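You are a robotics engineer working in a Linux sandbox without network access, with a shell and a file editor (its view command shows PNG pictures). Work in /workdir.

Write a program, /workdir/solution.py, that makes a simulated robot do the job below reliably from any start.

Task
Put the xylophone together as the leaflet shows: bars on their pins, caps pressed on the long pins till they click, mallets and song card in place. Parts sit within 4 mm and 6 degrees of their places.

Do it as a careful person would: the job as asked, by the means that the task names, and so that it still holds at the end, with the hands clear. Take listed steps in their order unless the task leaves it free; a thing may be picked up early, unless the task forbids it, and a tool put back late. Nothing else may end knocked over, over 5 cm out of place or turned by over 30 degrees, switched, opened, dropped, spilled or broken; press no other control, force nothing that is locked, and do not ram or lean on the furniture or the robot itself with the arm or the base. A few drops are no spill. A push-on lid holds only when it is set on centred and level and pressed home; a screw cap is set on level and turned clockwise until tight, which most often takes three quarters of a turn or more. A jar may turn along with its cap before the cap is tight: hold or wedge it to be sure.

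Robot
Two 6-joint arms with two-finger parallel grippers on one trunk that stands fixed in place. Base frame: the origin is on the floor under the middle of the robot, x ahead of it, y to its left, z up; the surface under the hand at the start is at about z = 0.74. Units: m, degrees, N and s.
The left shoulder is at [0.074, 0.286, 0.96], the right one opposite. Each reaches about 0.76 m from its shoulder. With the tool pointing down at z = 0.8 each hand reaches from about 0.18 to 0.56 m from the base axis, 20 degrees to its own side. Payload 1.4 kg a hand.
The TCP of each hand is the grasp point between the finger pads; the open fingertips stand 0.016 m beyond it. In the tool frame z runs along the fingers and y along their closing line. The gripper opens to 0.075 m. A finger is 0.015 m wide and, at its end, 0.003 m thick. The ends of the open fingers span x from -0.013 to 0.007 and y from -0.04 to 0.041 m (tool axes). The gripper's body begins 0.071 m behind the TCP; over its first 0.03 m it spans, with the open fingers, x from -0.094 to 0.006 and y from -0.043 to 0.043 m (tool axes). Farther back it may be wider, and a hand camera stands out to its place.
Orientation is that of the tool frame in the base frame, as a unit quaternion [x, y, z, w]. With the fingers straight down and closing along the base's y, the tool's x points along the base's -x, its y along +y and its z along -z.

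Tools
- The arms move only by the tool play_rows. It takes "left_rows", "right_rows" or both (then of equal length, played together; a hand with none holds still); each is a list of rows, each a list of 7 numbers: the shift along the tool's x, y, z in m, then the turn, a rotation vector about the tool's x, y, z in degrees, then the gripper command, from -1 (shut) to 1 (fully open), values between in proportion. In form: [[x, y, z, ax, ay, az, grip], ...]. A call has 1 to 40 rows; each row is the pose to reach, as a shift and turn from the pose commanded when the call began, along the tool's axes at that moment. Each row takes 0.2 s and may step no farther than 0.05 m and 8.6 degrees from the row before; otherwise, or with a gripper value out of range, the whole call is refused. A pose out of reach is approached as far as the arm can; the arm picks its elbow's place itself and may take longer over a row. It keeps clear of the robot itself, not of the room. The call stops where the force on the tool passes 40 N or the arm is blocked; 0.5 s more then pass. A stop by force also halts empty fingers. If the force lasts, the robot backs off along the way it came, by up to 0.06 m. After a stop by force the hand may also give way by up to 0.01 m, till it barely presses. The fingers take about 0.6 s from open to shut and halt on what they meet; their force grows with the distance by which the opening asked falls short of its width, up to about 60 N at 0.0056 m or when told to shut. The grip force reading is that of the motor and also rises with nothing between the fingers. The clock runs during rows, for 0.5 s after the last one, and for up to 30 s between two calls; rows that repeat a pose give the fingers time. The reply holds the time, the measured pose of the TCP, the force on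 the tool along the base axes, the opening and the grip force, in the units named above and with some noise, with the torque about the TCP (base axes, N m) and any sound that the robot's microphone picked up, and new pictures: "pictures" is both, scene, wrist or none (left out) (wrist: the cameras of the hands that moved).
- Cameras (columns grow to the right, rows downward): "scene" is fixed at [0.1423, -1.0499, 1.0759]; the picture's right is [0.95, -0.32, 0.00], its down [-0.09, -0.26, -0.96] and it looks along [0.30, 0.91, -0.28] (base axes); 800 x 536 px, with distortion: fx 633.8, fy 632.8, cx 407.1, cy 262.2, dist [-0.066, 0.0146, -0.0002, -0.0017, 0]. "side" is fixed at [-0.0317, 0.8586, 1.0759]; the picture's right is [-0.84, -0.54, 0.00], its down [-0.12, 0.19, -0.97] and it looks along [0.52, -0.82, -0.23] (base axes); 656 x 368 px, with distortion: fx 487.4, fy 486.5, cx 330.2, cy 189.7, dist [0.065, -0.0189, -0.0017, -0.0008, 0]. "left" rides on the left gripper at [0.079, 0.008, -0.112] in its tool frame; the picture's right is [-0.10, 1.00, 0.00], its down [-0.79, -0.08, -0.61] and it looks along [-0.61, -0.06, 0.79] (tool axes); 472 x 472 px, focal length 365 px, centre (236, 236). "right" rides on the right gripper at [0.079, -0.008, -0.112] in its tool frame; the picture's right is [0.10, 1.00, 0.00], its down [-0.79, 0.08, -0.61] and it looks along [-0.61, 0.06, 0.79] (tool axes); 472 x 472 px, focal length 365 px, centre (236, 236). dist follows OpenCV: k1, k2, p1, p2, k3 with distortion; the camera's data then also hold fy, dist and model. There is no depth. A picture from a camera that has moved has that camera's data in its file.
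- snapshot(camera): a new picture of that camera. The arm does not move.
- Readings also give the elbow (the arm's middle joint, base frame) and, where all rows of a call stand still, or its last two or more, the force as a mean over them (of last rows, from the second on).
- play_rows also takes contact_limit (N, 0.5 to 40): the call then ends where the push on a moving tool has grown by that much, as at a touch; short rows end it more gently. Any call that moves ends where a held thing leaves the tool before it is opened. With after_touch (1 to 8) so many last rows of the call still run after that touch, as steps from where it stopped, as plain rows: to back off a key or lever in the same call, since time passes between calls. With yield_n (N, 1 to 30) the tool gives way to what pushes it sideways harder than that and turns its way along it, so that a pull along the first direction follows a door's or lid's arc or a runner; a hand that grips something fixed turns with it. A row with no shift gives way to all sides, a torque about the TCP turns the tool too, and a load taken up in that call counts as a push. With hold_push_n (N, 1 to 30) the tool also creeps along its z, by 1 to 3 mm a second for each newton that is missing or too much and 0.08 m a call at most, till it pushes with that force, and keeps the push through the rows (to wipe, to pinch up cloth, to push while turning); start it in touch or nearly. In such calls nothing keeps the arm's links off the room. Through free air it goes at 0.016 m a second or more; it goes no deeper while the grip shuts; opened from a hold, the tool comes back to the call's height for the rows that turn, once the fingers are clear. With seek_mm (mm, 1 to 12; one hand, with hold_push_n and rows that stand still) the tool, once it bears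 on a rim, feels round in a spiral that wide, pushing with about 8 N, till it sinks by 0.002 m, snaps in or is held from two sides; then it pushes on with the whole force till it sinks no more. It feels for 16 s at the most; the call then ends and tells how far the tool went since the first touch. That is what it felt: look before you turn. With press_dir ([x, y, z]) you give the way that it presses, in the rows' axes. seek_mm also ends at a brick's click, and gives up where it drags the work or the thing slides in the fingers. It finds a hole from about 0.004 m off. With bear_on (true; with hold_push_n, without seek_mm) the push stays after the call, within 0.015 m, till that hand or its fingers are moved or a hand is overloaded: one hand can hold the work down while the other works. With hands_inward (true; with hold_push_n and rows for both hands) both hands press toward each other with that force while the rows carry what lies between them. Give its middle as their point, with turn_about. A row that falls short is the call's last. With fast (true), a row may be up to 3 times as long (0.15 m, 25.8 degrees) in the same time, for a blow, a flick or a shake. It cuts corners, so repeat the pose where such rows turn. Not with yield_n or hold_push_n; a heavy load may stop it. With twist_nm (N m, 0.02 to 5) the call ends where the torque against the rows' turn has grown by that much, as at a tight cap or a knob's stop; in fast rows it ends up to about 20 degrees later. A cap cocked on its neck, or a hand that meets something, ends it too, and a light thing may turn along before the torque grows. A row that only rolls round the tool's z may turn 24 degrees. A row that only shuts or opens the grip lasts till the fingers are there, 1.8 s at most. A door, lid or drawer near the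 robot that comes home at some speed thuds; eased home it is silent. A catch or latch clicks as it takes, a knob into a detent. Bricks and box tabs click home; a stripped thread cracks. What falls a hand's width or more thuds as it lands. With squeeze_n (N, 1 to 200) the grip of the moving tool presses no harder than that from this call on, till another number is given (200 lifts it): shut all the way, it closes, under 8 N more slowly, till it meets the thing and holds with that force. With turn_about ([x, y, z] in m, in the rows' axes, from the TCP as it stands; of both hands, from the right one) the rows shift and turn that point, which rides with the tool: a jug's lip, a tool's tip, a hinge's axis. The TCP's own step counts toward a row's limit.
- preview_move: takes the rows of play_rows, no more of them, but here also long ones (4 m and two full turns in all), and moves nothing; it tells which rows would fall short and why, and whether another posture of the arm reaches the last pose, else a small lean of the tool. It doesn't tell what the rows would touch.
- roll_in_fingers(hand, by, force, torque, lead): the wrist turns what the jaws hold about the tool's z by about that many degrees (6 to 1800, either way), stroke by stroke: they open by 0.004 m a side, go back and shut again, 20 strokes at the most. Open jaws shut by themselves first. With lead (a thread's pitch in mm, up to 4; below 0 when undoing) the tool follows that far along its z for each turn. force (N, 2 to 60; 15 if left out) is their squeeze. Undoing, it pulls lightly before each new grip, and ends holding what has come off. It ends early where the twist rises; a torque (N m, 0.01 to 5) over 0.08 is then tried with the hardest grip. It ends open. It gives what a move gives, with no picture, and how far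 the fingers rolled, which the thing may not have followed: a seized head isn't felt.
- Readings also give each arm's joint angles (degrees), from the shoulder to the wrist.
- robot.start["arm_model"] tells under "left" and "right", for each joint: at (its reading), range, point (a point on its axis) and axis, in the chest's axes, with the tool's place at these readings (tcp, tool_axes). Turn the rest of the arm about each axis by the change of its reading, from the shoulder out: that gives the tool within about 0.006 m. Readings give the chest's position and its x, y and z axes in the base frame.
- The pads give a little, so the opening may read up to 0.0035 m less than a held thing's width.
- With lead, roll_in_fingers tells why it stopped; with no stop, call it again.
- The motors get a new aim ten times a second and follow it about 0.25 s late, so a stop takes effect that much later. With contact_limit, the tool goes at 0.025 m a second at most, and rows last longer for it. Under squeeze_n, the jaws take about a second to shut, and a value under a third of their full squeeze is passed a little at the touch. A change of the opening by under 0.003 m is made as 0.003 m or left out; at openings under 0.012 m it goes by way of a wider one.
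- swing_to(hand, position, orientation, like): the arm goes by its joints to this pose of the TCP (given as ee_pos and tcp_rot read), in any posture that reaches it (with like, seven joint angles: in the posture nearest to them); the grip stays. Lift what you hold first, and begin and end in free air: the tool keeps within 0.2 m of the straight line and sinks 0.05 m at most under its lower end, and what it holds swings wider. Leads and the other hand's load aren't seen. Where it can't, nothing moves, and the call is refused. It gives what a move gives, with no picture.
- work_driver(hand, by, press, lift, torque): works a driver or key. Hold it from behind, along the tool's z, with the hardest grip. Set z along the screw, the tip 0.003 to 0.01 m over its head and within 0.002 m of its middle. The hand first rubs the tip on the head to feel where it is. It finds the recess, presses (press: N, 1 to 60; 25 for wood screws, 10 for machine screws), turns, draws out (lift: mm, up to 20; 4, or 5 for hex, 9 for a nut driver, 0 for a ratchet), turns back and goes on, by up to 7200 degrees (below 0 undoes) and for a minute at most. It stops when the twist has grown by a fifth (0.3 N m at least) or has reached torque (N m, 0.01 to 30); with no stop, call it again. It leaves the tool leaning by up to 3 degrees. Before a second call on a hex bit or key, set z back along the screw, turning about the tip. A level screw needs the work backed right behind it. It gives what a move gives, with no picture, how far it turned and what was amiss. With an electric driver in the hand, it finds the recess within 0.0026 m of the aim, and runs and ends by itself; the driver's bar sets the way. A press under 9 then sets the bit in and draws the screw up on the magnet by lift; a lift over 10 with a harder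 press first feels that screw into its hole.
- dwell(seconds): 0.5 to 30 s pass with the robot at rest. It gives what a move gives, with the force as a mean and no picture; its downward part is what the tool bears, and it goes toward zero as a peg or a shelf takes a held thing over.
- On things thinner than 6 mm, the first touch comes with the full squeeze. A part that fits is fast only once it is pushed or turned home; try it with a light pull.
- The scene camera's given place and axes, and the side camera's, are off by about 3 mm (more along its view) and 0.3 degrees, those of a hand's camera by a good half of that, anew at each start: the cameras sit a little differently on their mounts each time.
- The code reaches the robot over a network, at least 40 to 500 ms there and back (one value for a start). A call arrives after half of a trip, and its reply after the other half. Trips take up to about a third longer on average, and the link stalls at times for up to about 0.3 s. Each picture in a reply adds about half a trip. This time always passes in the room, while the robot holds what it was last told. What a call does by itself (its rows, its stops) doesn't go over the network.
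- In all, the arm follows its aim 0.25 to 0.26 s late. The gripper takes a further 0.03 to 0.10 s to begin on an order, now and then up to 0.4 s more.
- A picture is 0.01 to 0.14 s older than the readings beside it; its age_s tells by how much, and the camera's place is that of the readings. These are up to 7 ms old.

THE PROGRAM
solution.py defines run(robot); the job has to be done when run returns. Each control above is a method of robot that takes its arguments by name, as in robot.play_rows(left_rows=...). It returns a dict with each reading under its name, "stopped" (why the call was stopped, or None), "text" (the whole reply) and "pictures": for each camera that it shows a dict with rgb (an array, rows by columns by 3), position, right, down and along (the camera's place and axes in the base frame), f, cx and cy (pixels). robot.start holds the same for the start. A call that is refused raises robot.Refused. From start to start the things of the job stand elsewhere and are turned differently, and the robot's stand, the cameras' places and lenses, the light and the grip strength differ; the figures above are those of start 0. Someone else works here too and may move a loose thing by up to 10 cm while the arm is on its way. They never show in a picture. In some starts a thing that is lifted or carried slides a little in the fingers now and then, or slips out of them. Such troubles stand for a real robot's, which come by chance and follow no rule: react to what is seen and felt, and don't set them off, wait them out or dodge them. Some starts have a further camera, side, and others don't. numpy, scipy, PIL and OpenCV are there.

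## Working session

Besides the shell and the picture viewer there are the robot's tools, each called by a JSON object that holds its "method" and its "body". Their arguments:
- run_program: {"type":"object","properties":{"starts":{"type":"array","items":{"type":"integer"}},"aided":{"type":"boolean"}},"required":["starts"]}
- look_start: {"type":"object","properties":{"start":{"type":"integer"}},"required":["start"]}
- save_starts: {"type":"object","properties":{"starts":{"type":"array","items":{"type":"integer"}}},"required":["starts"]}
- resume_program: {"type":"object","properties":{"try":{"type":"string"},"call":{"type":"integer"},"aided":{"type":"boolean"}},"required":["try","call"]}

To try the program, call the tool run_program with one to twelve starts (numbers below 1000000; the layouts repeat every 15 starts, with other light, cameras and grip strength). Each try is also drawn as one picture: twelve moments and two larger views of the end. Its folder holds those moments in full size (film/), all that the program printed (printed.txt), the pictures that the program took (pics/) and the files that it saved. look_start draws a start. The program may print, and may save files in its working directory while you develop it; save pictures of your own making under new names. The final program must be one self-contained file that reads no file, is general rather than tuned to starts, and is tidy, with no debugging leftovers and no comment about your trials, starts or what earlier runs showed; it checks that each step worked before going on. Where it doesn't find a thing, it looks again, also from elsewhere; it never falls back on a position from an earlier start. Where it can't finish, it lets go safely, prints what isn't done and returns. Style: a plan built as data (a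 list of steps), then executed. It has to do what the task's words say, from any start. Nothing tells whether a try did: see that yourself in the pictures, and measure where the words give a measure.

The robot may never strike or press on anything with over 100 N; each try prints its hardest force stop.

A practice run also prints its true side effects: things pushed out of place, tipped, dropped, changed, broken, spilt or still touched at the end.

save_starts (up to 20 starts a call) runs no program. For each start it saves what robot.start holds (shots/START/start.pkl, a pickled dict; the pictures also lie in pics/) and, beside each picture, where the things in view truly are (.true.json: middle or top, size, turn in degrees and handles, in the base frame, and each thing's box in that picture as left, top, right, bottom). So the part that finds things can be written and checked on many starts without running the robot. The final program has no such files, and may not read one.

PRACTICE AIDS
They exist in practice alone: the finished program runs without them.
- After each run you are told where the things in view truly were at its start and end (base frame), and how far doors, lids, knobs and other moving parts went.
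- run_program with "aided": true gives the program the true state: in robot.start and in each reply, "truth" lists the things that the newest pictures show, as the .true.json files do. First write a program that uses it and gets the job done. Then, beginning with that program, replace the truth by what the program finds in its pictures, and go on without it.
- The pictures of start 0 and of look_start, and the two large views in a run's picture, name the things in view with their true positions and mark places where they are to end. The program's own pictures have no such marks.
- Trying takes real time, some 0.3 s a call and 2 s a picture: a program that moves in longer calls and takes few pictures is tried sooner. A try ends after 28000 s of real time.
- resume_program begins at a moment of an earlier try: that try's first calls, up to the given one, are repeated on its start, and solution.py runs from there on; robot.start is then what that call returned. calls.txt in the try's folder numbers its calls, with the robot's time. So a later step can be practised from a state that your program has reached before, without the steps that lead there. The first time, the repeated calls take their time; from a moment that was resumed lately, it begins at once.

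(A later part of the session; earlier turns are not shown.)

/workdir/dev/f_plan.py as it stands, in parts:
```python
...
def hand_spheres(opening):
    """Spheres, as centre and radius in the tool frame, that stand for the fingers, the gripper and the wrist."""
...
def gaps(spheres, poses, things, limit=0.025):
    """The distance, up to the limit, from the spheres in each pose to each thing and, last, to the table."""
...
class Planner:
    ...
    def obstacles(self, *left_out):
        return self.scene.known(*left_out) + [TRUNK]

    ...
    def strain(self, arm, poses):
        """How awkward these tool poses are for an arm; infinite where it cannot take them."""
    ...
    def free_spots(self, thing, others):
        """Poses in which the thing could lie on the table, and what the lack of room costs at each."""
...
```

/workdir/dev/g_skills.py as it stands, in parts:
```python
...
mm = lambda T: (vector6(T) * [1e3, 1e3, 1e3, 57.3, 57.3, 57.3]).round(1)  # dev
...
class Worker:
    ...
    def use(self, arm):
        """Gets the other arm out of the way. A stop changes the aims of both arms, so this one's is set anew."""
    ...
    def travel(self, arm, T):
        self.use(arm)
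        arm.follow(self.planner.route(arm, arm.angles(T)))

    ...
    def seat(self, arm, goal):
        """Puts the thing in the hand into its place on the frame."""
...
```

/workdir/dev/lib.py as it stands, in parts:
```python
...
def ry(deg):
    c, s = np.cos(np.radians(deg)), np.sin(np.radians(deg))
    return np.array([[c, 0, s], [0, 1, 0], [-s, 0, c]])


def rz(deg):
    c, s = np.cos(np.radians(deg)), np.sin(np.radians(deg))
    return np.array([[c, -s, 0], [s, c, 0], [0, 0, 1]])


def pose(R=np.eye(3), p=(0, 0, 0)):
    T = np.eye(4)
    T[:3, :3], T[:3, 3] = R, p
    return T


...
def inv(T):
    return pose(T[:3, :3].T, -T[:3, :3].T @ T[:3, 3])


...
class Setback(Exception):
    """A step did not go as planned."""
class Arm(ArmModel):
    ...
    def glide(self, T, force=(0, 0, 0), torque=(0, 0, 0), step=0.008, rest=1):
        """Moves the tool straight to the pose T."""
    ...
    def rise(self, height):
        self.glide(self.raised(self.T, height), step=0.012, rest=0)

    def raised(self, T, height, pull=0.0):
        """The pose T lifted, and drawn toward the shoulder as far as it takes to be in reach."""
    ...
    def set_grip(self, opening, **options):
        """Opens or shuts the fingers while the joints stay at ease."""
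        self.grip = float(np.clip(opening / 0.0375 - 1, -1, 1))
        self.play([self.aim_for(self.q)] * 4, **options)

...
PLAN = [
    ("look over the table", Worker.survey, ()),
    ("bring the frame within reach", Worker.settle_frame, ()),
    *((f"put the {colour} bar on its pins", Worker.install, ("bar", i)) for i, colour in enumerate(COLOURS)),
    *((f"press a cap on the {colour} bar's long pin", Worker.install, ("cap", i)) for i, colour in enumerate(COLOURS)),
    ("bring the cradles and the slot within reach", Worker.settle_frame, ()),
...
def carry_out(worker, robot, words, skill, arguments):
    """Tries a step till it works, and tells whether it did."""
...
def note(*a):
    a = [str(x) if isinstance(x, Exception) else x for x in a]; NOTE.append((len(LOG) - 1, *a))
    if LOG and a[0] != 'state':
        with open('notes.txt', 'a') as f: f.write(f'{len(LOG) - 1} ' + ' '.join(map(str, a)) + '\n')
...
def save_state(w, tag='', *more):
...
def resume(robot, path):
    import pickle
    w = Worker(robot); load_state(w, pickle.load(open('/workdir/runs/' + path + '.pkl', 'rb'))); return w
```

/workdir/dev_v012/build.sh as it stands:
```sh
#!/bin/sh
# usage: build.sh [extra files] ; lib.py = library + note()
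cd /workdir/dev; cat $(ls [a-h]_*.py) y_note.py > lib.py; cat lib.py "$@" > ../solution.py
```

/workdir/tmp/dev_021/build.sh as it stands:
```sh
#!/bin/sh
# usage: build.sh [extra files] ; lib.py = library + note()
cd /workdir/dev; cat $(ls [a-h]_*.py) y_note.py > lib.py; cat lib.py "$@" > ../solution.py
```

```bash
cd /workdir/dev; cat f_plan.py
```

```text
# ----------------------------------------------------------------------------- planning grasps and paths

WIDTH = {"bar": BAR_WIDTH, "cap": 2 * CAP_RADIUS, "mallet": 2 * HANDLE_RADIUS, "card": 2 * CARD_HALF[1], "frame": 0.016}
TURNS = {kind: np.array([pose(rz(a)) for a in range(0, 360, step)])
         for kind, step in (("bar", 180), ("cap", 15), ("mallet", 360), ("card", 180), ("frame", 360))}
# How far the table reaches to the right and to the left at least.
TABLE_SPAN = (-0.4, 0.63)
SIDE_GAPS = (0.012, 0.008, 0.0045, 0.003)
PARK = {hand: pose(tool_rot(30 * s, 0), (0.27, 0.45 * s, 0.98)) for hand, s in SIDE.items()}
TRUNK = Thing("trunk", "fixture", [Box((0, 0, 0.826), (0.18, 0.45, 0.045)), Box((0, 0, 1.2), (0.07, 0.07, 0.4))]
              + [Box(p - 0.03 * UP, (0.06, 0.06, 0.09)) for p in PAN_AXIS.values()])
TRUNK.T = np.eye(4)


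@lru_cache(maxsize=32)
def hand_spheres(opening):
    """Spheres, as centre and radius in the tool frame, that stand for the fingers, the gripper and the wrist."""
    rows = [(0.088, 0, -0.122, 0.021), (0.055, 0, -0.115, 0.018), (0.025, 0, -0.11, 0.018)]
    rows += [(-0.044, 0, z, 0.045) for z in (-0.12, -0.16, -0.2, -0.24)]
    rows += [(x, y, -0.08, 0.018) for x in np.linspace(-0.078, -0.01, 4) for y in (-0.03, 0, 0.03)]
    for z in (0.016, 0.011, 0.005, -0.002, -0.01, -0.02, -0.03, -0.041, -0.052):
        back = np.interp(z, (-0.052, -0.03, 0.016), (-0.094, -0.05, -0.006))
        thick = np.interp(z, (-0.06, -0.008, 0.016), (0.029, 0.008, 0.003))
        rows += [(x, s * (opening / 2 + y), z, 0) for x in np.linspace(back, 0.006, 3 + (z < 0) + (z < -0.025))
                 for y in (0, thick) for s in (-1, 1)]
    return np.array(rows, float)


def thing_spheres(thing, T=np.eye(4)):
    """Points all over a thing, as spheres without radius; of the frame, over its board."""
    points = []
    for box in thing.boxes[:1 if thing.kind == "frame" else None]:
        grid = np.meshgrid(*[np.linspace(-h, h, int(h / 0.005) + 2) for h in box.half])
        points.append(apply(box.T, np.stack(grid, -1).reshape(-1, 3)))
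    return np.pad(apply(T, np.concatenate(points)), ((0, 0), (0, 1)))


def gaps(spheres, poses, things, limit=0.025):
    """The distance, up to the limit, from the spheres in each pose to each thing and, last, to the table."""
    P = np.einsum("nij,mj->nmi", poses[:, :3, :3], spheres[:, :3]) + poses[:, None, :3, 3]
    result = np.full((len(poses), len(things) + 1), limit)
    result[:, -1] = np.minimum((P[..., 2] - spheres[:, 3]).min(1) - TABLE, limit)
    low, high = (P - spheres[:, 3:]).min(1), (P + spheres[:, 3:]).max(1)
    for k, thing in enumerate(things):
        corners = apply(thing.T, np.concatenate([box.corners for box in thing.boxes]))
        least, most = corners.min(0) - limit, corners.max(0) + limit
        rows = np.flatnonzero(((high > least) & (low < most)).all(1))
        n, m = np.nonzero(((P[rows] + spheres[:, 3:] > least) & (P[rows] - spheres[:, 3:] < most)).all(-1))
        if len(n):
            local = apply(inv(thing.T), P[rows[n], m])
            distance = np.min([box.distance(local) for box in thing.boxes], 0)
            np.minimum.at(result[:, k], rows[n], distance - spheres[m, 3])
    return result


def lifted(poses, heights):
    """The poses at each of these heights above themselves."""
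    return np.concatenate([poses + np.outer((0, 0, h, 0), (0, 0, 0, 1)) for h in heights])


def fingertip_pose(point, heading, tilt):
    """The tool pose whose lowest fingertip edge is as high as the point, with the middle of the pads over it."""
    R = tool_rot(heading, tilt)
    middle = R @ (0.006 * tilt / 45, 0, 0.016)
    lowest = min((R @ (x, 0, 0.016))[2] for x in (-0.006, 0.006))
    return pose(R, np.array(point) - (middle[0], middle[1], lowest))


def lowest_tip(R):
    """The lowest point of the shut fingertips, in the tool frame."""
    corners = np.array([(x, y, 0.016) for x in (-0.006, 0.006) for y in (-0.003, 0.003)])
    return corners[corners @ R[2] < (corners @ R[2]).min() + 0.0005].mean(0)


class Grasps:
    """The ways to hold a thing: tool poses in its axes, how awkward each is, and which suit fine work."""

    def __init__(self, thing):
        if thing.kind == "bar":
            spots = [((x * thing.boxes[0].half[0], 0, 0.0015), 0, 2 * x * x)
                     for x in (0, -0.3, 0.3, -0.6, 0.6, -0.88, 0.88)]
        elif thing.kind == "cap":
            spots = [((0, 0, 0.0025), 0, 0)]
        elif thing.kind == "mallet":
            spots = [((x, 0, -0.004), heading, 200 * (x + 0.065) ** 2) for heading in (0, 180)
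                     for x in (-0.033, -0.05, -0.065, -0.08, -0.1, -0.13)]
        elif thing.kind == "card":
            spots = [((x, 0, 0.048), 0, 400 * x * x) for x in (0, -0.02, 0.02, -0.038, 0.038)]
        else:
            spots = [(apply(rail.T, (u, 0, -0.003)), yaw_of(rail.T) + heading, 0) for rail in thing.boxes[1:3]
                     for u in np.linspace(-0.12, 0.12, 7) for heading in (0, 180)]
            spots += [((u, CRADLES_V, 0.017), heading, 0) for u in CRADLES_U for heading in (-90, 90)]
            spots += [(SLOT + (u, 0, 0.003), heading, 1) for u in (-0.025, 0.025) for heading in (0, 180)]
        rows = [(fingertip_pose(point, heading, tilt), cost + ((tilt - 8) / 25) ** 2, tilt)
                for point, heading, cost in spots for tilt in (-20, -10, 0, 10, 20, 30, 38, 45, 51)]
        self.poses, self.cost, tilt = map(np.array, zip(*rows))
        self.fine_cost = np.where((tilt <= 30) & (self.cost < 2) | (thing.kind == "card"), self.cost, np.inf)


class Move:
    """One carry: the arm takes the thing, turned by turn, with the tool at grasp, and brings it to the goal."""

    def __init__(self, arm, thing, grasp, turn, goal, opening, cost):
        self.arm, self.thing, self.grasp, self.turn, self.goal = arm, thing, grasp, turn, goal
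        self.opening, self.cost = opening, cost
        self.poses, self.path = np.array([thing.T @ turn, goal]) @ grasp, goal[None]


class Stroke:
    """The shut fingertips draw a thing over the table: the tool goes through poses, and the thing along its path."""

    def __init__(self, arm, thing, poses, path, hooked):
        self.arm, self.thing, self.poses, self.path, self.hooked = arm, thing, poses, path, hooked
        self.opening = 0.0


def ways_to_draw(thing, inward):
    """Paths on which a thing can be drawn nearer, each with the tracks that a fingertip may take, and whether it hooks.

    Hooked from behind one end, a mallet swings round its other end, and a bar partly so.
    Pressed on a hole or a rim, a thing slides along.
    """
    T, box, swing, ways = thing.T, thing.boxes[-1], 1.0 if thing.kind == "mallet" else 0.55, []
    ends = [apply(T @ box.T, (s * (box.half[0] - 0.015), 0, 0)) for s in (-1, 1)]
    for end, pivot in (ends, ends[::-1]) if thing.kind != "cap" else ():
        across = unit(np.cross(UP, end - pivot))
        sense = np.sign(across @ inward)
        tips = [(end - sense * across * (box.half[1] + d)) * (1, 1, 0) + TABLE * UP for d in (0.012, 0.018, 0.026)]
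        for angles in (sense * np.arange(0, last + 1, 10) for last in (30, 40, 50, 60, 70)):
            path = [pose(rz(swing * a), pivot + rz(a) @ (end - pivot)) @ shifted(T, -end) for a in angles]
            ways.append((path, [[pivot + rz(a) @ (tip - pivot) for a in angles] for tip in tips], True))
    for way in [rz(a) @ inward for a in range(-105, 106, 15)] if thing.kind != "mallet" else ():
        tips = ([apply(T, CAP_HEIGHT * UP) - 0.009 * inward] * int(way @ inward > 0.45) if thing.kind == "cap"
                else [apply(T, (x * box.half[0], 0, BAR_HEIGHT)) - 0.001 * way for x in (-0.56, 0.56)])
        for steps in (np.outer(np.arange(0, last, 0.01), way) for last in (0.035, 0.055, 0.085, 0.125)):
            ways += [([shifted(T, step) for step in steps], [tip + steps for tip in tips], False)] * bool(tips)
    return [(np.array(path), np.array(tracks), hooked) for path, tracks, hooked in ways]


class Planner:
    """home is where the frame is to go, if it has yet to.

    reserved marks table cells to keep free, blocked those where something unseen was met.
    shunned lists the moves that have failed, so that another try goes about it in another way.
    """

    def __init__(self, scene, arms):
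        self.scene, self.arms, self.home = scene, arms, None
        self.grasps = {thing: Grasps(thing) for thing in scene.things if thing.kind in WIDTH}
        self.reserved, self.blocked, self.shunned = np.zeros(GRID_SHAPE, bool), np.zeros(GRID_SHAPE, bool), []

    def obstacles(self, *left_out):
        return self.scene.known(*left_out) + [TRUNK]

    def goal_of(self, thing, place=None):
        return (self.scene.frame.T if self.home is None else self.home) @ seat_of(thing, place)

    def strain(self, arm, poses):
        """How awkward these tool poses are for an arm; infinite where it cannot take them."""
        q = inverse(arm.hand, inv(arm.foot()) @ poses) - arm.bend(np.array([0, 50, 65, 45, 90, 0.0]), 0.0)
        room, elbow = margin(q), np.nan_to_num(q[..., 2])
        cost = ramp(room, 20, 5) + 3 * ramp(elbow, 65, 30) ** 2 + 3 * ramp(elbow, 42, 30)
        cost += ((np.nan_to_num(q[..., 4]) - 90) / 60) ** 2
        cost += 2 * ramp(poses[..., 0, 3], 0.28, 0.2) * (poses[..., 2, 3] < 0.85)
        for T in (T for move in self.shunned if move.arm is arm for T in move.poses[[0, -1]]):
            cost += 0.6 * (norm((poses - T)[..., :3, 3]) < 0.012) * (norm((poses - T)[..., :3, :3]).max(-1) < 0.15)
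        return np.where((room > 5) & (elbow > 30) & (poses[..., 1, 3] * SIDE[arm.hand] > -0.25), cost, np.inf)

    def reach(self, arm, thing, T):
        """The strain of each grasp on a thing at T, or at a stack of poses, for each of its like turns."""
        return self.strain(arm, (T[..., None, :, :] @ TURNS[thing.kind])[..., None, :, :] @ self.grasps[thing].poses)

    def room(self, thing, poses, others):
        """For tool poses at a thing: the best opening, and the gaps that it leaves to each obstacle.

        The fingertips may touch the table, or what a mallet lies on.
        """
        found, heights = [], (0.0035 * (thing.kind == "mallet"), 0.012, 0.03)
        for side in SIDE_GAPS:
            near = gaps(hand_spheres(WIDTH[thing.kind] + 2 * side), lifted(poses, heights), others, side)
            near = near.reshape(3, len(poses), -1).min(0)
            near[:, -1] = np.where(near[:, -1] > -0.001, side, near[:, -1])
            found.append(near)
        best = np.argmax(np.min(found, -1) - 1e-6 * np.arange(len(found))[:, None], 0)
        return WIDTH[thing.kind] + 2 * np.array(SIDE_GAPS)[best], np.array(found)[best, np.arange(len(poses))]

    def can_press(self, arm, T):
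        """Whether the aim that presses hard at this tool pose stays off the trunk, as the arm demands."""
        aim = arm.aim_for(arm.angles(T), force=(0, 0, -28))
        return gaps(hand_spheres(WIDTH["cap"]), forward(arm.hand, aim)[None], [TRUNK])[0, 0] > -0.008

    def options(self, arm, thing, T, others):
        """For each grasp on a thing at T: its cost with the best turn, that turn, and the opening."""
        cost = self.reach(arm, thing, T)
        openings, ok = np.zeros(cost.shape), np.isfinite(cost)
        if ok.any():
            poses = (T @ TURNS[thing.kind])[:, None] @ self.grasps[thing].poses
            openings[ok], near = self.room(thing, poses[ok], others)
            camera = poses[ok][:, 2] @ (0.088, 0, -0.122, 1) - TABLE
            fits = (near > [0.0005 if t.loose else 0.002 for t in others] + [0.002]).all(1) & (camera > 0.027)
            cost[ok] += np.where(fits, 5 * ramp(near.min(1), 0.009, 0) ** 2, np.inf)
            if thing.kind == "cap" and T[2, 3] > TABLE + FELT_TOP and T[0, 3] < 0.34:
                cost[ok] += [0 if self.can_press(arm, tool) else np.inf for tool in poses[ok]]
        best = cost.argmin(0)
        return cost.min(0), TURNS[thing.kind][best], openings[best, np.arange(len(best))]

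    def lying_on(self, thing):
        def height(t):
            return (t.T @ t.boxes[-1].T)[2, 3]

        loose = [t for t in self.scene.known(thing) if t.loose and not t.lost and height(t) > height(thing)]
        near = gaps(thing_spheres(thing), lifted(thing.T[None], np.arange(0.006, 0.03, 0.003)), loose, 0.001).min(0)
        return [t for t, gap in zip(loose, near) if gap < -0.0025]

    def carry(self, thing, goal, costs=None, others=None, start=None):
        """The best single carry to the goal, or None. Without other costs for the grasps, it is one for fine work."""
        costs, start = self.grasps[thing].fine_cost if costs is None else costs, thing.T if start is None else start
        others, moves = others or self.obstacles(thing), []
        for arm in self.arms:
            if np.isfinite(self.reach(arm, thing, start).min(0) + self.reach(arm, thing, goal).min(0) + costs).any():
                (take, turn, opening), (put, end, _) = (self.options(arm, thing, T, others) for T in (start, goal))
                k = np.argmin(take + put + costs)
                moves.append(Move(arm, thing, self.grasps[thing].poses[k], turn[k], goal @ end[k], opening[k],
                                  take[k] + put[k] + costs[k]))
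        return min((move for move in moves if np.isfinite(move.cost)), key=lambda move: move.cost, default=None)

    def free_spots(self, thing, others):
        """Poses in which the thing could lie on the table, and what the lack of room costs at each."""
        free = ~(self.scene.taken(others) | self.reserved | self.blocked)
        room = cv2.distanceTransform(np.uint8(free), cv2.DIST_L2, 5) * CELL
        lying = pose(ry(-2), (0.066, 0, BALL_RADIUS)) if thing.kind == "mallet" else np.eye(4)
        yaws = {"bar": range(0, 180, 30), "mallet": range(0, 360, 30)}.get(thing.kind, (0,))
        spots = np.array([flat(x, y, yaw) @ lying for x in np.arange(0.24, 0.6, 0.025)
                          for y in np.arange(*TABLE_SPAN, 0.025) for yaw in yaws])
        points = np.einsum("nij,mj->nmi", spots[:, :2, :3], thing_spheres(thing)[:, :3]) + spots[:, None, :2, 3]
        cells = np.clip(np.round((points - GRID_ORIGIN) / CELL).astype(int), 0, np.array(GRID_SHAPE[::-1]) - 1)
        room = room[cells[..., 1], cells[..., 0]].min(1)
        ok = (room > 0.012) & (points[..., 1].min(1) > -0.43) & (points[..., 0].min(1) > 0.19)
        return spots[ok], 3 * ramp(room[ok], 0.045, 0.012) ** 2

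    def relay(self, thing, goal, others):
        """A carry to a free spot from which one more carry takes the thing to its goal, or None.

        For a thing that must leave its place, or is hard to take there, any spot that is easy to reach will do.
        """
        grasps, (spots, cramp) = self.grasps[thing], self.free_spots(thing, others)
        here, first, second, ease = [], [], [], []
        for arm in self.arms:
            there = self.reach(arm, thing, spots).min(1)
            here.append(grasps.cost + self.options(arm, thing, thing.T, others)[0])
            first.append((there + here[-1]).min(1))
            second.append((there + grasps.fine_cost + self.options(arm, thing, goal, others)[0]).min(1))
            ease.append((there + grasps.cost).min(1))
        cost = np.min(first, 0) + cramp + 2 * norm(spots[:, :2, 3] - thing.T[:2, 3])
        must = (footprint(thing) & self.reserved).any() or np.min(here) > 2
        for onward, costs in ((True, cost + np.min(second, 0)), (False, cost + np.min(ease, 0)))[:1 + must]:
            ranks = np.unique(np.geomspace(1, np.isfinite(costs).sum() + 1, 80).astype(int))[:-1] - 1
            for k in np.argsort(costs)[ranks]:
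                if not onward or self.carry(thing, goal, None, others, spots[k]):
                    move = self.carry(thing, spots[k], grasps.cost, others)
                    if move:
                        return move
        return None

    def direct(self, thing, goal):
        """The carry that takes a thing to its goal, or None; also None if a stop on the way makes it much easier."""
        move = None if self.lying_on(thing) else self.carry(thing, goal)
        first = move and move.cost > 5 and thing.loose and self.relay(thing, goal, self.obstacles(thing))
        second = first and self.carry(thing, goal, start=first.goal)
        return None if second and max(first.cost, second.cost) < move.cost - 2 else move

    def leeway(self, arm, goals):
        """For each of these poses of the held thing, the hand's gap to other things; -1 if it cannot get there."""
        poses = goals @ inv(arm.hold)
        near = self.room(arm.held, poses, self.obstacles(arm.held))[1][:, :-1].min(1)
        return np.where(np.isfinite(self.strain(arm, poses)), near, -1)

    def set_down(self, arm):
        """A free spot for the thing in the hand, however it is held."""
        thing = arm.held
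        spots, cramp = self.free_spots(thing, self.obstacles(thing))
        spots, cramp = (spots[:, None] @ TURNS[thing.kind]).reshape(-1, 4, 4), np.repeat(cramp, len(TURNS[thing.kind]))
        poses = spots @ inv(arm.hold)
        best = spots[np.argsort(self.strain(arm, poses) + cramp + 5 * norm((poses - arm.T)[:, :2, 3]))[:200]]
        return best[np.argmax(np.minimum(self.leeway(arm, best), 0.008))]

    def stand_up(self, cap):
        """A carry that turns a toppled cap till it leans on its rim, or None."""
        others, moves = self.obstacles(cap), []
        spots, cramp = self.free_spots(cap, others)
        goals = (spots[:, None] @ TURNS["cap"] @ ON_ITS_RIM).reshape(-1, 4, 4)
        costs = np.repeat(cramp, len(TURNS["cap"])) + 5 * norm((goals - cap.T)[:, :2, 3])
        for arm in self.arms:
            for heading, tilt in ((0, -25), (0, -17), (180, 43), (180, 51)):
                grasp = inv(ON_ITS_SIDE) @ fingertip_pose((0, 0, 0.0025), heading, tilt)
                cost = costs + self.strain(arm, cap.T[None] @ grasp) + self.strain(arm, goals @ grasp)
                for k in np.argsort(cost)[:min(np.isfinite(cost).sum(), 20)]:
                    openings, near = self.room(cap, np.array([cap.T, goals[k]]) @ grasp, others)
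                    if near.min() > 0.002:
                        moves.append(Move(arm, cap, grasp, np.eye(4), goals[k], openings[0], cost[k]))
        return min(moves, key=lambda move: move.cost, default=None)

    def hardness(self, thing, T, others):
        """How hard it is to take a thing at T; where that cannot be done, it grows with the way still to go."""
        cost = min((self.options(arm, thing, T, others)[0] + self.grasps[thing].cost).min() for arm in self.arms)
        ways = np.concatenate([axis - apply(T, thing.boxes[-1].corners) for axis in PAN_AXIS.values()]) * (1, 1, 0)
        way = ways[np.argmin(norm(ways))]
        ahead = np.array([shifted(T, d * unit(way)) for d in (0.025, 0.05, 0.075)])
        barred = gaps(thing_spheres(thing), ahead, [t for t in others if not t.loose])[:, :-1].min(1) < 0.008
        return min(cost, 100 * norm(way) + 4 * barred.sum())

    def rake(self, thing, others, crowded=False):
        """A stroke that makes a thing easier to take and keeps clear of the others, or None.

        Loose things count as a hindrance to taking it only where it is crowded.
        """
        arm = min(self.arms, key=lambda arm: norm(PAN_AXIS[arm.hand] - thing.T[:3, 3]))
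        inward = unit((PAN_AXIS[arm.hand] - thing.T[:3, 3]) * (1, 1, 0))
        fixed, body, hand = [t for t in others if crowded or not t.loose], thing_spheres(thing), hand_spheres(0)
        now, ways = self.hardness(thing, thing.T, fixed), []
        span = [*TABLE_SPAN, *(t.T[1, 3] for t in self.scene.known())]
        for path, tracks, hooked in ways_to_draw(thing, inward) if now > 20 and not thing.toppled else ():
            near = gaps(body, path, others, 0.015)[:, :-1]
            if (near >= np.minimum(near[0] - 0.001, 0.008)).all() and min(span) <= path[-1, 1, 3] <= max(span):
                then = self.hardness(thing, path[-1], fixed)
                cost = then + 0.15 * len(path) + 100 * (0.015 - near[-1].min()) + 3 * hooked
                ways += [(cost, path, tracks, hooked)] * int(then < now - 2)
        bearing = np.degrees(np.arctan2(-inward[1], -inward[0]))
        tilts = (58, 62, 65) if thing.kind == "cap" else (20, 32, 43, 50, 58, 65)
        least = [-0.007 if crowded and t is self.scene.leaflet else 0.006 for t in others]
        for _, path, tracks, hooked in sorted(ways, key=lambda way: way[0]):
            shapes = [(tool_rot(bearing + turn, tilt) @ rz(s * roll), abs(turn) / 50 + tilt / 30 + roll / 60)
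                      for turn in (0, -25, 25) for tilt in tilts for s in (-1, 1)
                      for roll in ((90,) if thing.kind == "cap" else (0, 40, 70) if hooked else (40, 70))]
            poses = np.array([[pose(R, point - R @ lowest_tip(R)) for point in track]
                              for track in tracks for R, _ in shapes])
            cost = self.strain(arm, poses).max(1) + np.tile([cost for _, cost in shapes], len(tracks))
            for k in np.argsort(cost)[:np.isfinite(cost).sum()]:
                if ((gaps(hand, poses[k], others)[:, :-1] > least).all()
                        and gaps(hand[hand[:, 2] < -0.04], poses[k], []).min() > 0.007
                        and (not hooked or gaps(hand, poses[k, :1], [thing])[0, 0] > 0.003)):
                    return Stroke(arm, thing, poses[k], path, hooked)
        return None

    def advance(self, thing, goal, waiting=()):
        """The next move toward having a thing where one carry takes it to its goal. What is in the way goes first."""
        if thing.toppled:
            return self.stand_up(thing)
        others = self.obstacles(thing)
        loose = [t for t in others if t.loose and t not in waiting]
        fixed = [t for t in others if t not in loose]
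        needed, in_the_way = footprint(thing, 0.04), self.lying_on(thing)
        if not in_the_way:
            move = thing.loose and (self.relay(thing, goal, others) or self.rake(thing, others))
            if move:
                return move
            move = (self.carry(thing, goal, None, fixed)
                    or thing.loose and (self.relay(thing, goal, fixed) or self.rake(thing, fixed)))
            if not move:
                return None
            near = np.r_[gaps(hand_spheres(move.opening), move.poses, loose),
                         gaps(thing_spheres(thing), move.path, loose)]
            in_the_way = [loose[k] for k in np.argsort(near.min(0)[:-1]) if near[:, k].min() < 0.015]
            needed |= np.any([footprint(thing, 0.02, T) for T in move.path]
                             + [norm(CELLS - apply(T, (0.04, 0, -0.06))[:2]) < 0.08 for T in move.poses], 0)
        before, self.reserved = self.reserved, self.reserved | needed
        moves = (self.advance(t, self.goal_of(t), (*waiting, thing)) for t in in_the_way if t not in waiting)
        move = next(filter(None, moves), None)
        self.reserved = before
        return move

    def loosen(self, thing, goal):
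        """The last resort for a thing that others hem in: it is taken from under them, or they are drawn apart."""
        loose = [t for t in self.scene.known() if t.loose]
        near = gaps(thing_spheres(thing), thing.T[None], loose)[0, :-1]
        strokes = (self.rake(loose[k], self.obstacles(loose[k]), True) for k in np.argsort(near) if near[k] < 0.02)
        return thing.loose and self.relay(thing, goal, self.obstacles(thing)) or next(filter(None, strokes), None)

    def next_move(self, wishes):
        """A move toward one of these wishes, each a thing and its goal, or None."""
        moves = (plan(thing, goal) for plan in (self.advance, self.loosen) for thing, goal in wishes)
        return next(filter(None, moves), None)

    def tow(self, goal):
        """A carry that slides the frame to the goal by a rail, a cradle or the slot, pulling nearly in line."""
        frame = self.scene.frame
        way, places = unit(goal[:3, 3] - frame.T[:3, 3]) @ frame.T[:3, :3], self.grasps[frame].poses[:, :3, 3]
        costs = self.grasps[frame].fine_cost + 30 * np.abs(np.cross(places, way)[:, 2]) - 5 * places @ way
        others = self.obstacles(frame)
        _, near = self.room(frame, frame.T @ self.grasps[frame].poses, others)
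        costs = np.where(near.min(1) > 0.002, costs, np.inf)
        return self.carry(frame, goal, costs, [t for t in others if t.seat is None])

    def best_home(self):
        """Where the frame should stand for the arms to work on all of it, and the path there."""
        frame, card, others = self.scene.frame, self.scene.card, self.obstacles(self.scene.frame)
        poses = np.array([frame.T] + [pose(frame.T[:3, :3], (x, y, TABLE))
                                      for x in np.arange(0.31, 0.56, 0.02) for y in np.arange(-0.16, 0.3, 0.02)])
        distance = norm(poses[:, :2, 3] - frame.T[:2, 3])
        cost = 25 * distance + 3 * (distance > 0)
        for thing in self.scene.parts:
            if thing.seat is None and thing.T is not None:
                cost += 15 * ramp((poses @ seat_of(thing))[:, 0, 3], 0.26, 0.22) * (thing.kind != "mallet")
                there = np.array([self.reach(arm, thing, poses @ seat_of(thing)).min(1) + self.grasps[thing].fine_cost
                                  for arm in self.arms])
                if thing.kind == "card":
                    here = np.array([self.options(arm, thing, thing.T, self.obstacles(thing))[0] for arm in self.arms])
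                    cost += 2 * np.minimum((there + here[:, None]).min((0, 2)), 30)
                else:
                    own = np.argmin([norm(PAN_AXIS[arm.hand] - thing.T[:3, 3]) for arm in self.arms])
                    cost += np.minimum(np.minimum(there[own], there[1 - own] + 2 * (thing.kind == "bar")).min(1), 25)
        others = [t for t in others if t.seat is None]
        loose, board = np.array([t.loose for t in others]), thing_spheres(frame)[::3]

        def hitch(T):
            fixed = [t for t in others if not t.loose and t is not card]
            return 20 * (card in others and not self.carry(card, T @ seat_of(card), None, fixed))

        best = (cost[0] + hitch(poses[0]), poses[:1])
        for k in np.argsort(cost):
            if cost[k] < best[0]:
                path = np.linspace(frame.T, poses[k], int(distance[k] / 0.025) + 2)
                near = gaps(board, path, others)[:, :-1]
                touched = (near < np.minimum(near[0] - 0.002, 0.02)).any(0)
                total = cost[k] + 2 * touched.sum() + hitch(poses[k])
                if not touched[~loose].any() and total < best[0] and self.tow(poses[k]):
                    best = (total, path)
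        return best[1]

    def route(self, arm, goal):
        """The corners, in joint angles, of the lowest path to the goal that keeps well clear of all things."""
        spheres = hand_spheres(max(arm.opening, 0.0375 * (arm.grip + 1)))
        if arm.held:
            spheres = np.r_[spheres, thing_spheres(arm.held, arm.hold)]
        ends, others, routes = (arm.T, arm.tool(goal)), self.obstacles(arm.held), []
        for level, pull in ((0, 0), (0.82, 0), (0.84, 0), (0.86, 0), (0.89, 0), (0.86, 0.07), (0.89, 0.07), (0.93, 0),
                            (0.93, 0.07), (0.93, 0.15), (0.98, 0.15), (0.95, -0.07)):
            tops = [arm.raised(T, max(level - T[2, 3], 0), 0.0) for T in ends]
            between = [tops[0], *(arm.raised(T, 0, pull) for T in tops), tops[1]]
            corners = [arm.q, *map(arm.angles, between), goal]
            if not margin(np.array(corners[1:-1])).min() > 0:
                continue
            poses = np.array([arm.tool(q) for a, b in zip(corners, corners[1:])
                              for q in np.linspace(a, b, int(2.5 * arm.rows_between(a, b)) + 2)[1:]])
            from_ends = np.min([norm((poses - T)[:, :2, 3]) + 0.1 * norm((poses - T)[:, :3, 0]) for T in ends], 0)
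            spare = (gaps(spheres, poses, others).min(1) - np.minimum(0.016, from_ends)).min()
            routes.append((min(spare, 0), -len(routes), corners[1:]))
            if spare >= 0:
                break
        if not routes or max(routes)[0] < -0.012:
            raise Setback(f"the {arm.hand} arm finds no free path")
        return max(routes)[2]
```

```bash
cd /workdir/dev; cat > exp13.py <<'EOF'

def run(robot):
    w = resume(robot, STATE); sc, pl = w.scene, w.planner; rng = np.random.default_rng(SEED); done = set(); seat = Worker.seat
    def dropping(self, arm, goal):
        t = arm.held
        if t in done or t.kind != 'cap' or len(done) >= COUNT: return seat(self, arm, goal)
        done.add(t)
        spots, cramp = pl.free_spots(t, pl.obstacles(t))
        for _ in range(4000):
            k = rng.integers(len(spots))
            if cramp[k] > 0.5: continue
            G = pose(rz(rng.uniform(0, 360)) @ ry(rng.uniform(55, 80)) @ rz(rng.uniform(0, 360)), spots[k][:3, 3] + np.r_[0, 0, rng.uniform(.02, .04)])
            T = (G @ inv(arm.hold))[None]
            if pl.strain(arm, T)[0] < 2 and gaps(hand_spheres(0.03), T, pl.obstacles(t)).min() > 0.008: break
        self.travel(arm, arm.raised(T[0], 0.04)); arm.glide(T[0]); note('DROP', t.name, mm(G)); arm.set_grip(arm.opening + .02); arm.rise(.02); arm.set_grip(0)
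        raise Setback('dropped')
    Worker.seat = dropping
    for step in PLAN[FIRST:LAST]:
        ok = carry_out(w, robot, *step); save_state(w, step[0] + str(ok))
    w.use(None)
STATE, SEED, FIRST, LAST, TRIES, COUNT = '021_start99/state_526', 1, 10, 15, 6, 5
EOF
./build.sh; python3 ../tmp/fake.py 3 0.003 2>&1 | tail -5; ./build.sh exp13.py z_log.py; ls ../runs | tail -8
```

```text
Setback in 'put the blue bar on its pins': the left arm was stopped: slipped.
Setback in 'press a cap on the blue bar's long pin': the left arm was stopped: slipped.
The xylophone is put together.
3 649 18
022_start111
022_start112
022_start113
022_start114
022_start115
022_start116
023_start114
024_start114
```

```bash
cd /workdir/dev; cat e_arm.py; cat d_scene.py
```

```text
# ----------------------------------------------------------------------------- moving an arm

FRICTION = np.array([0.38, 0.34, 0.7, 0.8, 0.7, 0.7])
DROOP = np.array([0.0, 0.15, 0.15, 0.0, 0.0, 0.0])
RUN_UP = np.array([0.7, 0.8, 1.0, 1.3, 1.0, 1.0])
SHOULDER = np.eye(6)[1]
FINE_JOINTS = [0, 1, 3, 5]


class Setback(Exception):
    """A step did not go as planned."""


class Arm(ArmModel):
    """One arm. q is what its joints read, aim is what they were last told; it has the thing held at the pose hold.

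    first_hold is how the thing was taken.
    """

    def __init__(self, robot, hand):
        super().__init__(hand)
        self.robot, self.grip, self.held, self.hold, self.first_hold = robot, 1.0, None, None, None
        self.q = self.aim = np.delete(robot.start[hand + "_joint angles"], 2)
        self.in_step, self.heard = False, ""
        self.read(robot.start)

    def read(self, reply):
        q = np.delete(reply[self.hand + "_joint angles"], 2)
        J = np.radians(jacobian(self.hand, q)[:3])
        off = reply[self.hand + "_ee_pos"] - forward(self.hand, q)[:3, 3]
        q = q + J.T @ np.linalg.solve(J @ J.T + 6e-6 * np.eye(3), off)
        self.slack, self.q = np.clip(self.slack + (q - self.q) / 0.5, -1, 1), q
        self.reply, self.opening = reply, reply[self.hand + "_opening"]
        self.heard += str(reply.get("heard") or "")

    @property
    def T(self):
        return self.tool(self.q, self.slack)

    def look(self):
        return Look(self, self.robot.snapshot(camera=self.hand)["pictures"][self.hand], self.opening)

    def swing(self, q):
        """Goes to these joint angles whatever the aim was, which also makes the aim known."""
        T = forward(self.hand, q)
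        self.read(self.robot.swing_to(hand=self.hand, position=T[:3, 3].tolist(), like=np.insert(q, 2, 0).tolist(),
                                      orientation=Rot.from_matrix(T[:3, :3]).as_quat().tolist()))
        self.aim, self.in_step = q, not self.reply["stopped"]

    def rows_between(self, a, b):
        move = jacobian(self.hand, (a + b) / 2) @ np.radians(b - a)
        return max(norm(move[:3]) / 0.036, np.degrees(norm(move[3:])) / 7, np.abs(b - a).max() / 7)

    def play(self, path, **options):
        """Takes the aim through these joint angles, in a row each or more."""
        aims = [self.aim]
        for q in path:
            aims += list(np.linspace(aims[-1], q, int(self.rows_between(aims[-1], q)) + 2)[1:])
        for first in range(1, len(aims), 22):
            origin, part = inv(forward(self.hand, self.aim)), aims[first:first + 22]
            moves = [vector6(origin @ forward(self.hand, q)) for q in part]
            rows = [[*move[:3].tolist(), *np.degrees(move[3:]).tolist(), self.grip] for move in moves]
            self.read(self.robot.play_rows(**{self.hand + "_rows": rows}, **options))
            short = re.search(r"out of reach\D*(\d+)", self.reply["text"])
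            self.aim = self.q if self.reply["stopped"] else aims[first + int(short[1]) - 2] if short else part[-1]
            if self.reply["stopped"] or short:
                self.in_step = False
                raise Setback(f"the {self.hand} arm was stopped: {self.reply['stopped'] or 'out of reach'}")

    def aim_for(self, q, way=0.0, force=(0, 0, 0), torque=(0, 0, 0)):
        """The aim at which the joints, coming this way, rest at q while the tool pushes with this force."""
        friction = FRICTION + 0.1 * SHOULDER * np.abs(gravity_torque(self.hand, q))
        load = jacobian(self.hand, q).T @ np.r_[force, torque]
        return q + friction * np.clip(way, -1, 1) - DROOP + np.degrees(load / STIFFNESS)

    def follow(self, corners):
        """Goes through these joint angles at an even pace, easing in and out."""
        corners = np.array([self.q, *corners])
        marks = np.r_[0, np.cumsum([self.rows_between(a, b) + 1e-6 for a, b in zip(corners, corners[1:])])]
        pace = np.r_[0.5, np.ones(int(marks[-1] / 0.85)), 0.5, 0.2]
        progress = np.r_[0, np.cumsum(pace)] / pace.sum() * marks[-1]
        points = np.array([np.interp(progress, marks, joint) for joint in corners.T]).T
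        ways = np.diff(points, axis=0) / pace[:, None] / 0.3
        self.play([self.aim_for(q, way) for q, way in zip(points[1:], ways)])

    def glide(self, T, force=(0, 0, 0), torque=(0, 0, 0), step=0.008, rest=1):
        """Moves the tool straight to the pose T."""
        start, goal = self.T, self.angles(T, self.slack)
        if not margin(goal) > 0:
            raise Setback(f"the {self.hand} arm cannot reach there")
        move = vector6(inv(start) @ T)
        shares = np.linspace(0, 1, int(max(norm(move[:3]) / step, norm(move[3:]) / 0.05)) + 2)
        points = [self.angles(start @ step6(move * s), self.slack) for s in shares]
        aims = [self.aim_for(q, (goal - self.q) / 0.4, force, torque) for q in points if margin(q) > 0]
        self.play(aims + aims[-1:] * rest)

    def grips(self, thing):
        return 0.5 * WIDTH[thing.kind] - 0.0005 < self.opening < WIDTH[thing.kind] + 0.004

    def rise(self, height):
        self.glide(self.raised(self.T, height), step=0.012, rest=0)

    def raised(self, T, height, pull=0.0):
        """The pose T lifted, and drawn toward the shoulder as far as it takes to be in reach."""
        inward = unit((PAN_AXIS[self.hand] - T[:3, 3]) * (1, 1, 0))
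        for extra in np.arange(0, 0.2, 0.005):
            lifted = shifted(T, UP * height + inward * (pull + extra))
            if self.angles(lifted)[2] > min(40, self.angles(T)[2]):
                break
        return lifted

    def set_grip(self, opening, **options):
        """Opens or shuts the fingers while the joints stay at ease."""
        self.grip = float(np.clip(opening / 0.0375 - 1, -1, 1))
        self.play([self.aim_for(self.q)] * 4, **options)

    def landing(self, T, point, turn_tolerance=0.0):
        """What the fine joints lack for the tool to head about as in T, with this point of it where T has it.

        Also gives by how much the point would miss, sideways, and the heading, if only the shoulder went on.
        """
        now = self.T
        J = np.radians(jacobian(self.hand, self.q + self.bend(self.q, self.slack)))
        J = np.r_[J[:3] + np.cross(J[3:].T, now[:3, :3] @ point).T, J[5:]][:, FINE_JOINTS]
        miss = np.r_[apply(T, point) - apply(now, point), rotvec(T[:3, :3] @ now[:3, :3].T)[2]]
        lack = np.zeros(6)
        lack[FINE_JOINTS] = np.linalg.solve(J, miss * (1, 1, 1, abs(miss[3]) > np.radians(turn_tolerance)))
        miss = miss - J[:, 1] * miss[2] / J[2, 1]
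        return lack, norm(miss[:2]), abs(np.degrees(miss[3])), np.abs(lack[FINE_JOINTS]) * norm(J[:2].T)

    def poise(self, T, point, tolerance, turn_tolerance=2.0, gap=0.7):
        """Trims the joints till lowering the shoulder, by about gap degrees, will land the tool's point as in T.

        The joints stick and slip, so each trim takes a run-up, and is tried till it comes out close enough.
        Tells whether they were free to move.
        """
        bias = np.zeros(6)
        for attempt in range(14):
            lack, miss, turn, shares = self.landing(T, point, 0.7 * turn_tolerance)
            blocked = np.abs(bias).max() > 1.1
            if blocked or miss < tolerance * (1 + 0.05 * attempt) and turn < turn_tolerance and lack[1] > 0.25:
                break
            lack[1] -= gap
            moving = np.zeros(6, bool)
            moving[FINE_JOINTS] = (shares[0] > 0.6 * tolerance, abs(lack[1]) > gap - 0.25,
                                   shares[2] > 0.6 * tolerance, turn > 0.7 * turn_tolerance)
            moving[3] |= not moving.any()
            goal = self.q + lack * moving
            back = np.minimum(goal - RUN_UP * moving, self.q)
            end = self.aim_for(goal + bias * moving, 1.0 * moving)
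            self.play([self.aim_for(back, -1.0 * (back < self.q))] * 2 + [self.aim_for(back, 1.0 * moving), end, end])
            bias += 0.4 * np.clip(goal - self.q, -0.6, 0.6) * moving
        if attempt > 3: note('poise', attempt, round(miss * 1e3, 2), round(turn, 2), lack.round(2), bias.round(2))
        return not blocked

    def lower(self, degrees, force=0.0):
        """Turns the shoulder alone, which takes the tool down; what it meets there gets about this force."""
        load = np.degrees(-force * jacobian(self.hand, self.q)[2, 1] / STIFFNESS[1])
        first, last = (self.aim_for(self.q + SHOULDER * d, SHOULDER) for d in (0, degrees + load))
        self.play([*np.linspace(first, last, int((degrees + load) / 0.4) + 2), last])

# ----------------------------------------------------------------------------- finding the things

ON_TABLE = np.array([0.01, 0.01, 0.0003, 0.002, 0.002, 0.1])
RESTING = {"mallet": np.array([0.01, 0.01, 0.008, 0.001, 0.12, 0.1]),
           "cap": np.array([0.005, 0.005, 0.0005, 0.002, 0.002, 0.001]),
           "card": np.array([0.002, 0.0006, 0.0005, 0.035, 0.002, 0.01])}
ASKEW = {"bar": np.array([0.01, 0.01, 0.01, 0.2, 0.15, 0.1]), "mallet": np.array([0.01, 0.01, 0.015, 0.001, 0.15, 0.1])}


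def level_spread(spread, T):
    """A spread along and about level axes, as a covariance in the axes of the pose T."""
    A = adjoint(pose(T[:3, :3].T))
    return A @ np.diag(spread ** 2) @ A.T


def fuse(start, spread, fits, T):
    """The pose that suits all fits best, from T on. It is expected at start, give or take the spread."""
    for scale in (1000.0, 100.0, 20.0):
        H = np.diag(spread ** -2)
        gradient = H @ vector6(inv(start) @ T)
        for fit in fits:
            miss, weight = vector6(inv(fit.T) @ T), fit_weight(fit)
            fit.miss = miss @ weight @ miss
            weight = weight / (1 + fit.miss / scale)
            H, gradient = H + weight, gradient + weight @ miss
        T = T @ step6(-np.linalg.solve(H, gradient))
    return T


def refine(thing, T, spread, looks, others, first=(12, 6, 3)):
    """The pose near T that suits all pictures best, and the fits that agree with it."""
    start, fits = T, []
    looks = [look for look in looks if norm(look.camera[:3, 3] - T[:3, 3]) < 0.58]
    loose = np.hypot(spread, [0.001] * 3 + [0.003] * 3)
    for reaches in (first, (6, 3)):
        fits = [fit_thing(look, thing, T, loose, reaches, others) for look in looks]
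        fits = [fit for fit in fits if fit and fit.share > 0.4 and fit.seen >= 10]
        T = fuse(start, spread, fits, T)
    return T, [fit for fit in fits if fit.miss < 60]


class Scene:
    """All that stands on the table."""

    def __init__(self):
        self.frame, self.card = make_frame(), make_card()
        self.stand, self.rack, self.leaflet = make_stand(), make_rack(), make_leaflet()
        self.bars = [make_bar(i) for i in range(8)]
        self.caps = [make_cap(i) for i in range(8)]
        self.mallets = [make_mallet(i) for i in range(2)]
        self.parts = [*self.bars, *self.caps, *self.mallets, self.card]
        self.things = [self.frame, *self.bars, *self.mallets, self.stand, self.card, self.rack, self.leaflet,
                       *self.caps]

    def known(self, *left_out):
        return [thing for thing in self.things if thing.T is not None and thing not in left_out]

    def place(self, thing, T):
        """Notes where a thing is. What sits on the frame goes with it."""
        thing.T = T
        for part in self.parts:
            if part.seat is not None:
                part.T = self.frame.T @ part.seat

    def taken(self, things, grow=0.0):
        return np.any([np.zeros(GRID_SHAPE, bool)] + [footprint(t, grow) for t in things if not t.lost], 0)

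    def in_front(self, thing):
        """The things that may hide this one."""
        kinds = {"frame": ("bar", "cap", "mallet", "card"), "bar": ("mallet", "card")}.get(thing.kind, ("card",))
        return [t for t in self.known(thing) if t.kind in kinds and not t.lost
                and (t.kind == "mallet" or thing.kind != "frame" or t.seat is not None)]

    def rested(self, T):
        """A mallet's pose T, let down onto the table and the bars that lie under it."""
        level, along = levelled(T), np.linspace(0, HANDLE_END, 50)
        under, points = np.zeros(len(along), bool), apply(level, np.outer(along, (1, 0, 0)) + 0.005 * UP)
        for bar in self.bars:
            if bar.T is not None:
                under |= bar.boxes[0].distance(apply(inv(bar.T), points)) < 0
        slopes = np.linspace(-0.2, 0.2, 201)
        balls = (BAR_HEIGHT * under + np.where(along < 0, HANDLE_RADIUS, BALL_RADIUS) - np.outer(slopes, along)).max(1)
        k = np.argmin(balls + slopes * MALLET_BALANCE + 0.02 * np.abs(slopes - T[2, 0]))
        return level @ pose(ry(-np.degrees(slopes[k])), balls[k] * UP)

    def guesses(self, thing, looks, tops, floor=0.0):
        """Likely poses of a thing with their scores, from its pattern as seen from above.

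        tops caches the views, and floor is how far over the table the thing is sought.
        """
        def seen(height, *materials):
            if floor + height not in tops:
                tops[floor + height] = TopView(looks, floor + height)
            return tops[floor + height].of(*materials)

        solid = [t for t in self.known(thing) if t.kind in ("frame", "fixture") and not floor]
        allowed = ~self.taken(solid)
        if thing is self.frame:
            bars = [bar for bar in self.bars if bar.seat is not None]
            layers = [(seen(0.011, "warm", "felt", *(COLOURS[bar.index] for bar in bars)), thing.boxes[0], 0.015, 0.5)]
            layers += [(seen(FELT_TOP, "felt"), box, 0.02, 0.25) for box in thing.boxes[1:3]]
            layers += [(seen(0.045, COLOURS[bar.index]), Box(bar.seat[:3, 3], bar.boxes[0].half, 90), 0.012, 0.2)
                       for bar in bars[:1] + bars[-1:]]
            angles = range(0, 360, 4) if thing.T is None else yaw_of(thing.T) + np.arange(-60, 61, 4)
            return search_shape(layers, angles)
        if thing.kind == "bar":
            layer = seen(0.008, COLOURS[thing.index])
            layer[~allowed | self.taken(self.mallets)] = 0
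            return search_shape([(layer, thing.boxes[0], 0.012, 1.0)], range(0, 180, 6), allowed, 2)
        if thing.kind == "mallet":
            ball, handle = seen(0.014, "red"), seen(0.014, "wood")
            others = self.taken([m for m in self.mallets if m is not thing], 0.003)
            handle[~allowed | others], ball[~allowed | others] = -0.5, -1
            layers = [(ball, Box((0, 0, 0), [0.008] * 3), 0.014, 0.5), (handle, thing.boxes[1], 0.012, 0.5)]
            return [(score, shifted(T, UP * 0.013)) for score, T in search_shape(layers, range(0, 360, 4), allowed, 2)]
        if thing.kind == "cap":
            if "caps" not in tops:
                tops["caps"] = cv2.GaussianBlur(cap_evidence(looks), (0, 0), 0.8)
            layer = tops["caps"] * ~self.taken(solid + [c for c in self.caps if c is not thing], 0.005)
            layer *= (norm(CELLS - (0.1, 0.1)) < 0.85) & (CELLS[..., 0] > 0.19)
            cell = np.unravel_index(layer.argmax(), GRID_SHAPE)
            return [(3 * layer[cell], flat(*CELLS[cell]))]
        if thing is self.card:
            places = [None if self.stand.T is None else shifted(self.stand.T, UP * 0.006), thing.T]
            return [(1.0, T) for T in places + [self.frame.T @ seat_of(thing)] if T is not None]
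        if thing is self.leaflet:
            layer = seen(0.0, "white")
            foot = [(layer, Box((x, 0, 0), (0.01, 0.21, 1)), 0, weight) for x, weight in ((0.01, 1.0), (-0.012, -0.7))]
            ends = [(layer, Box((0.006, y, 0), (0.006, 0.012, 1)), 0, -0.15) for y in (-0.23, 0.23)]
            return search_shape(foot + ends, range(-12, 13, 2), (CELLS[..., 0] > 0.55) & (CELLS[..., 0] < 0.84))
        layer = seen(0.008, "warm")
        layer[self.taken(self.known(thing), 0.004)] = -0.5
        allowed &= norm(CELLS - (0.3, 0.1)) < 0.7
        return search_shape([(layer, thing.boxes[0], 0.015, 1.0)], range(0, 180, 4), allowed, 2)

    def locate(self, thing, looks, tops=None):
        """Looks for a thing anywhere in these pictures. Sets its pose and tells whether it was found."""
        found, before, tops = [], thing.T, {} if tops is None else tops
        if thing is self.card:
            self.locate(self.stand, looks, tops)
        for score, T in self.guesses(thing, looks, tops):
            if score > 0.25 and not thing.outlines:
                found.append((score, T))
            elif score > 0.25:
                self.place(thing, T)
                T, fits = refine(thing, T, RESTING.get(thing.kind, ON_TABLE), looks, self.in_front(thing))
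                if fits and thing.kind == "mallet":
                    T, fits = refine(thing, self.rested(T), ON_TABLE, looks, self.in_front(thing))
                found += [(score * sum(fit.seen * fit.share for fit in fits), T)] * bool(fits)
        thing.score = [round(s) for s, _ in found]  # dev
        self.place(thing, max(found, key=lambda pair: pair[0])[1] if found else before)
        thing.lost = not found
        return bool(found)

    def locate_fallen(self, thing, looks):
        """The same for a thing that fell: a bar or a mallet may also lie askew on others."""
        def support(T, fits):
            return sum(fit.seen * fit.share for fit in fits) * (len(fits) > 1) * (1 - 0.2 * np.arccos(min(T[2, 2], 1)))

        self.locate(thing, looks)
        if thing.kind in ASKEW:
            tops, others = {}, self.in_front(thing)
            best = 40 if thing.lost else max(40, 1.2 * support(*refine(thing, thing.T, ON_TABLE, looks, others)))
            note('flat', thing.lost, round(best))
            for floor in (0.01, 0.03, 0.05):
                for score, T in self.guesses(thing, looks, tops, floor):
                    T = refine(thing, shifted(T, floor * UP), ASKEW[thing.kind], looks, others, (24, 12, 6))[0]
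                    T, fits = refine(thing, T, ASKEW[thing.kind], looks, others)
                    note('askew', floor, round(score, 2), mm(T), round(support(T, fits)), [fs(f) for f in fits])
                    if score > 0.2 and support(T, fits) > best:
                        best, thing.T, thing.lost = support(T, fits), T, False
        return not thing.lost

    def calibrate_roughly(self, arms, looks):
        """A first calibration, on the bars that single pictures show whole."""
        fits = []
        for bar in self.bars[1:]:
            own = [fit for look in looks for fit in first_bar_fits(look, [bar])]
            if own:
                places = np.array([fit.T[:2, 3] for fit in own])
                middle = own[np.argmin(norm(places[:, None] - places).sum(1))].T
                bar.T = flat(*middle[:2, 3], yaw_of(middle))
                for fit in own:
                    if abs(wrap(yaw_of(fit.T) - yaw_of(middle))) > 90:
                        half_turn = pose(rz(180))
                        fit.in_camera = fit.in_camera @ half_turn
                        fit.information = adjoint(half_turn) @ fit.information @ adjoint(half_turn)
                fits += [fit for fit in own if norm(fit.T[:2, 3] - middle[:2, 3]) < 0.1]
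        self.adjust(arms, looks, fits)

    def calibrate_finely(self, arms, looks):
        """Calibrates on all that the pictures show of the frame and the bars."""
        for reaches, size in (((14, 7, 4), 0.01), ((5, 3), 0.004)):
            fits = [fit_thing(look, thing, thing.T, [size] * 3 + [3 * size] * 3, reaches, self.in_front(thing))
                    for look in looks for thing in [self.frame] + self.bars
                    if thing.T is not None and norm(thing.T[:3, 3] - look.camera[:3, 3]) < 0.55]
            self.adjust(arms, looks, [fit for fit in fits if fit and fit.share > 0.5 and fit.seen > 20])

    def adjust(self, arms, looks, fits):
        self.fits = fits  # dev
        calibrate(arms, fits)
        for look in looks:
            look.camera = look.arm.camera(look.q, look.slack)

    def sketch(self, arms, looks):
        """Calibrates the arms roughly and finds about where the frame and the bars are."""
        for arm in arms:
            balance_colours(arm, looks)
        self.calibrate_roughly(arms, looks)
        tops = {}
        for thing in [self.frame] + self.bars:
            score, T = self.guesses(thing, looks, tops)[0]
            thing.T, thing.lost = (T, False) if score > 0.25 else (None, True)

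    def locate_all(self, looks, held=()):
        """Finds anew all things that are not held and do not sit on the frame."""
        things = [t for t in (self.frame, self.leaflet, *self.mallets, *self.bars, self.rack, self.card, *self.caps)
                  if t.seat is None and t not in held]
        tops = {}
        for thing in things:
            thing.lost |= thing.kind in ("cap", "mallet")
        for thing in things:
            self.locate(thing, looks, tops)
```

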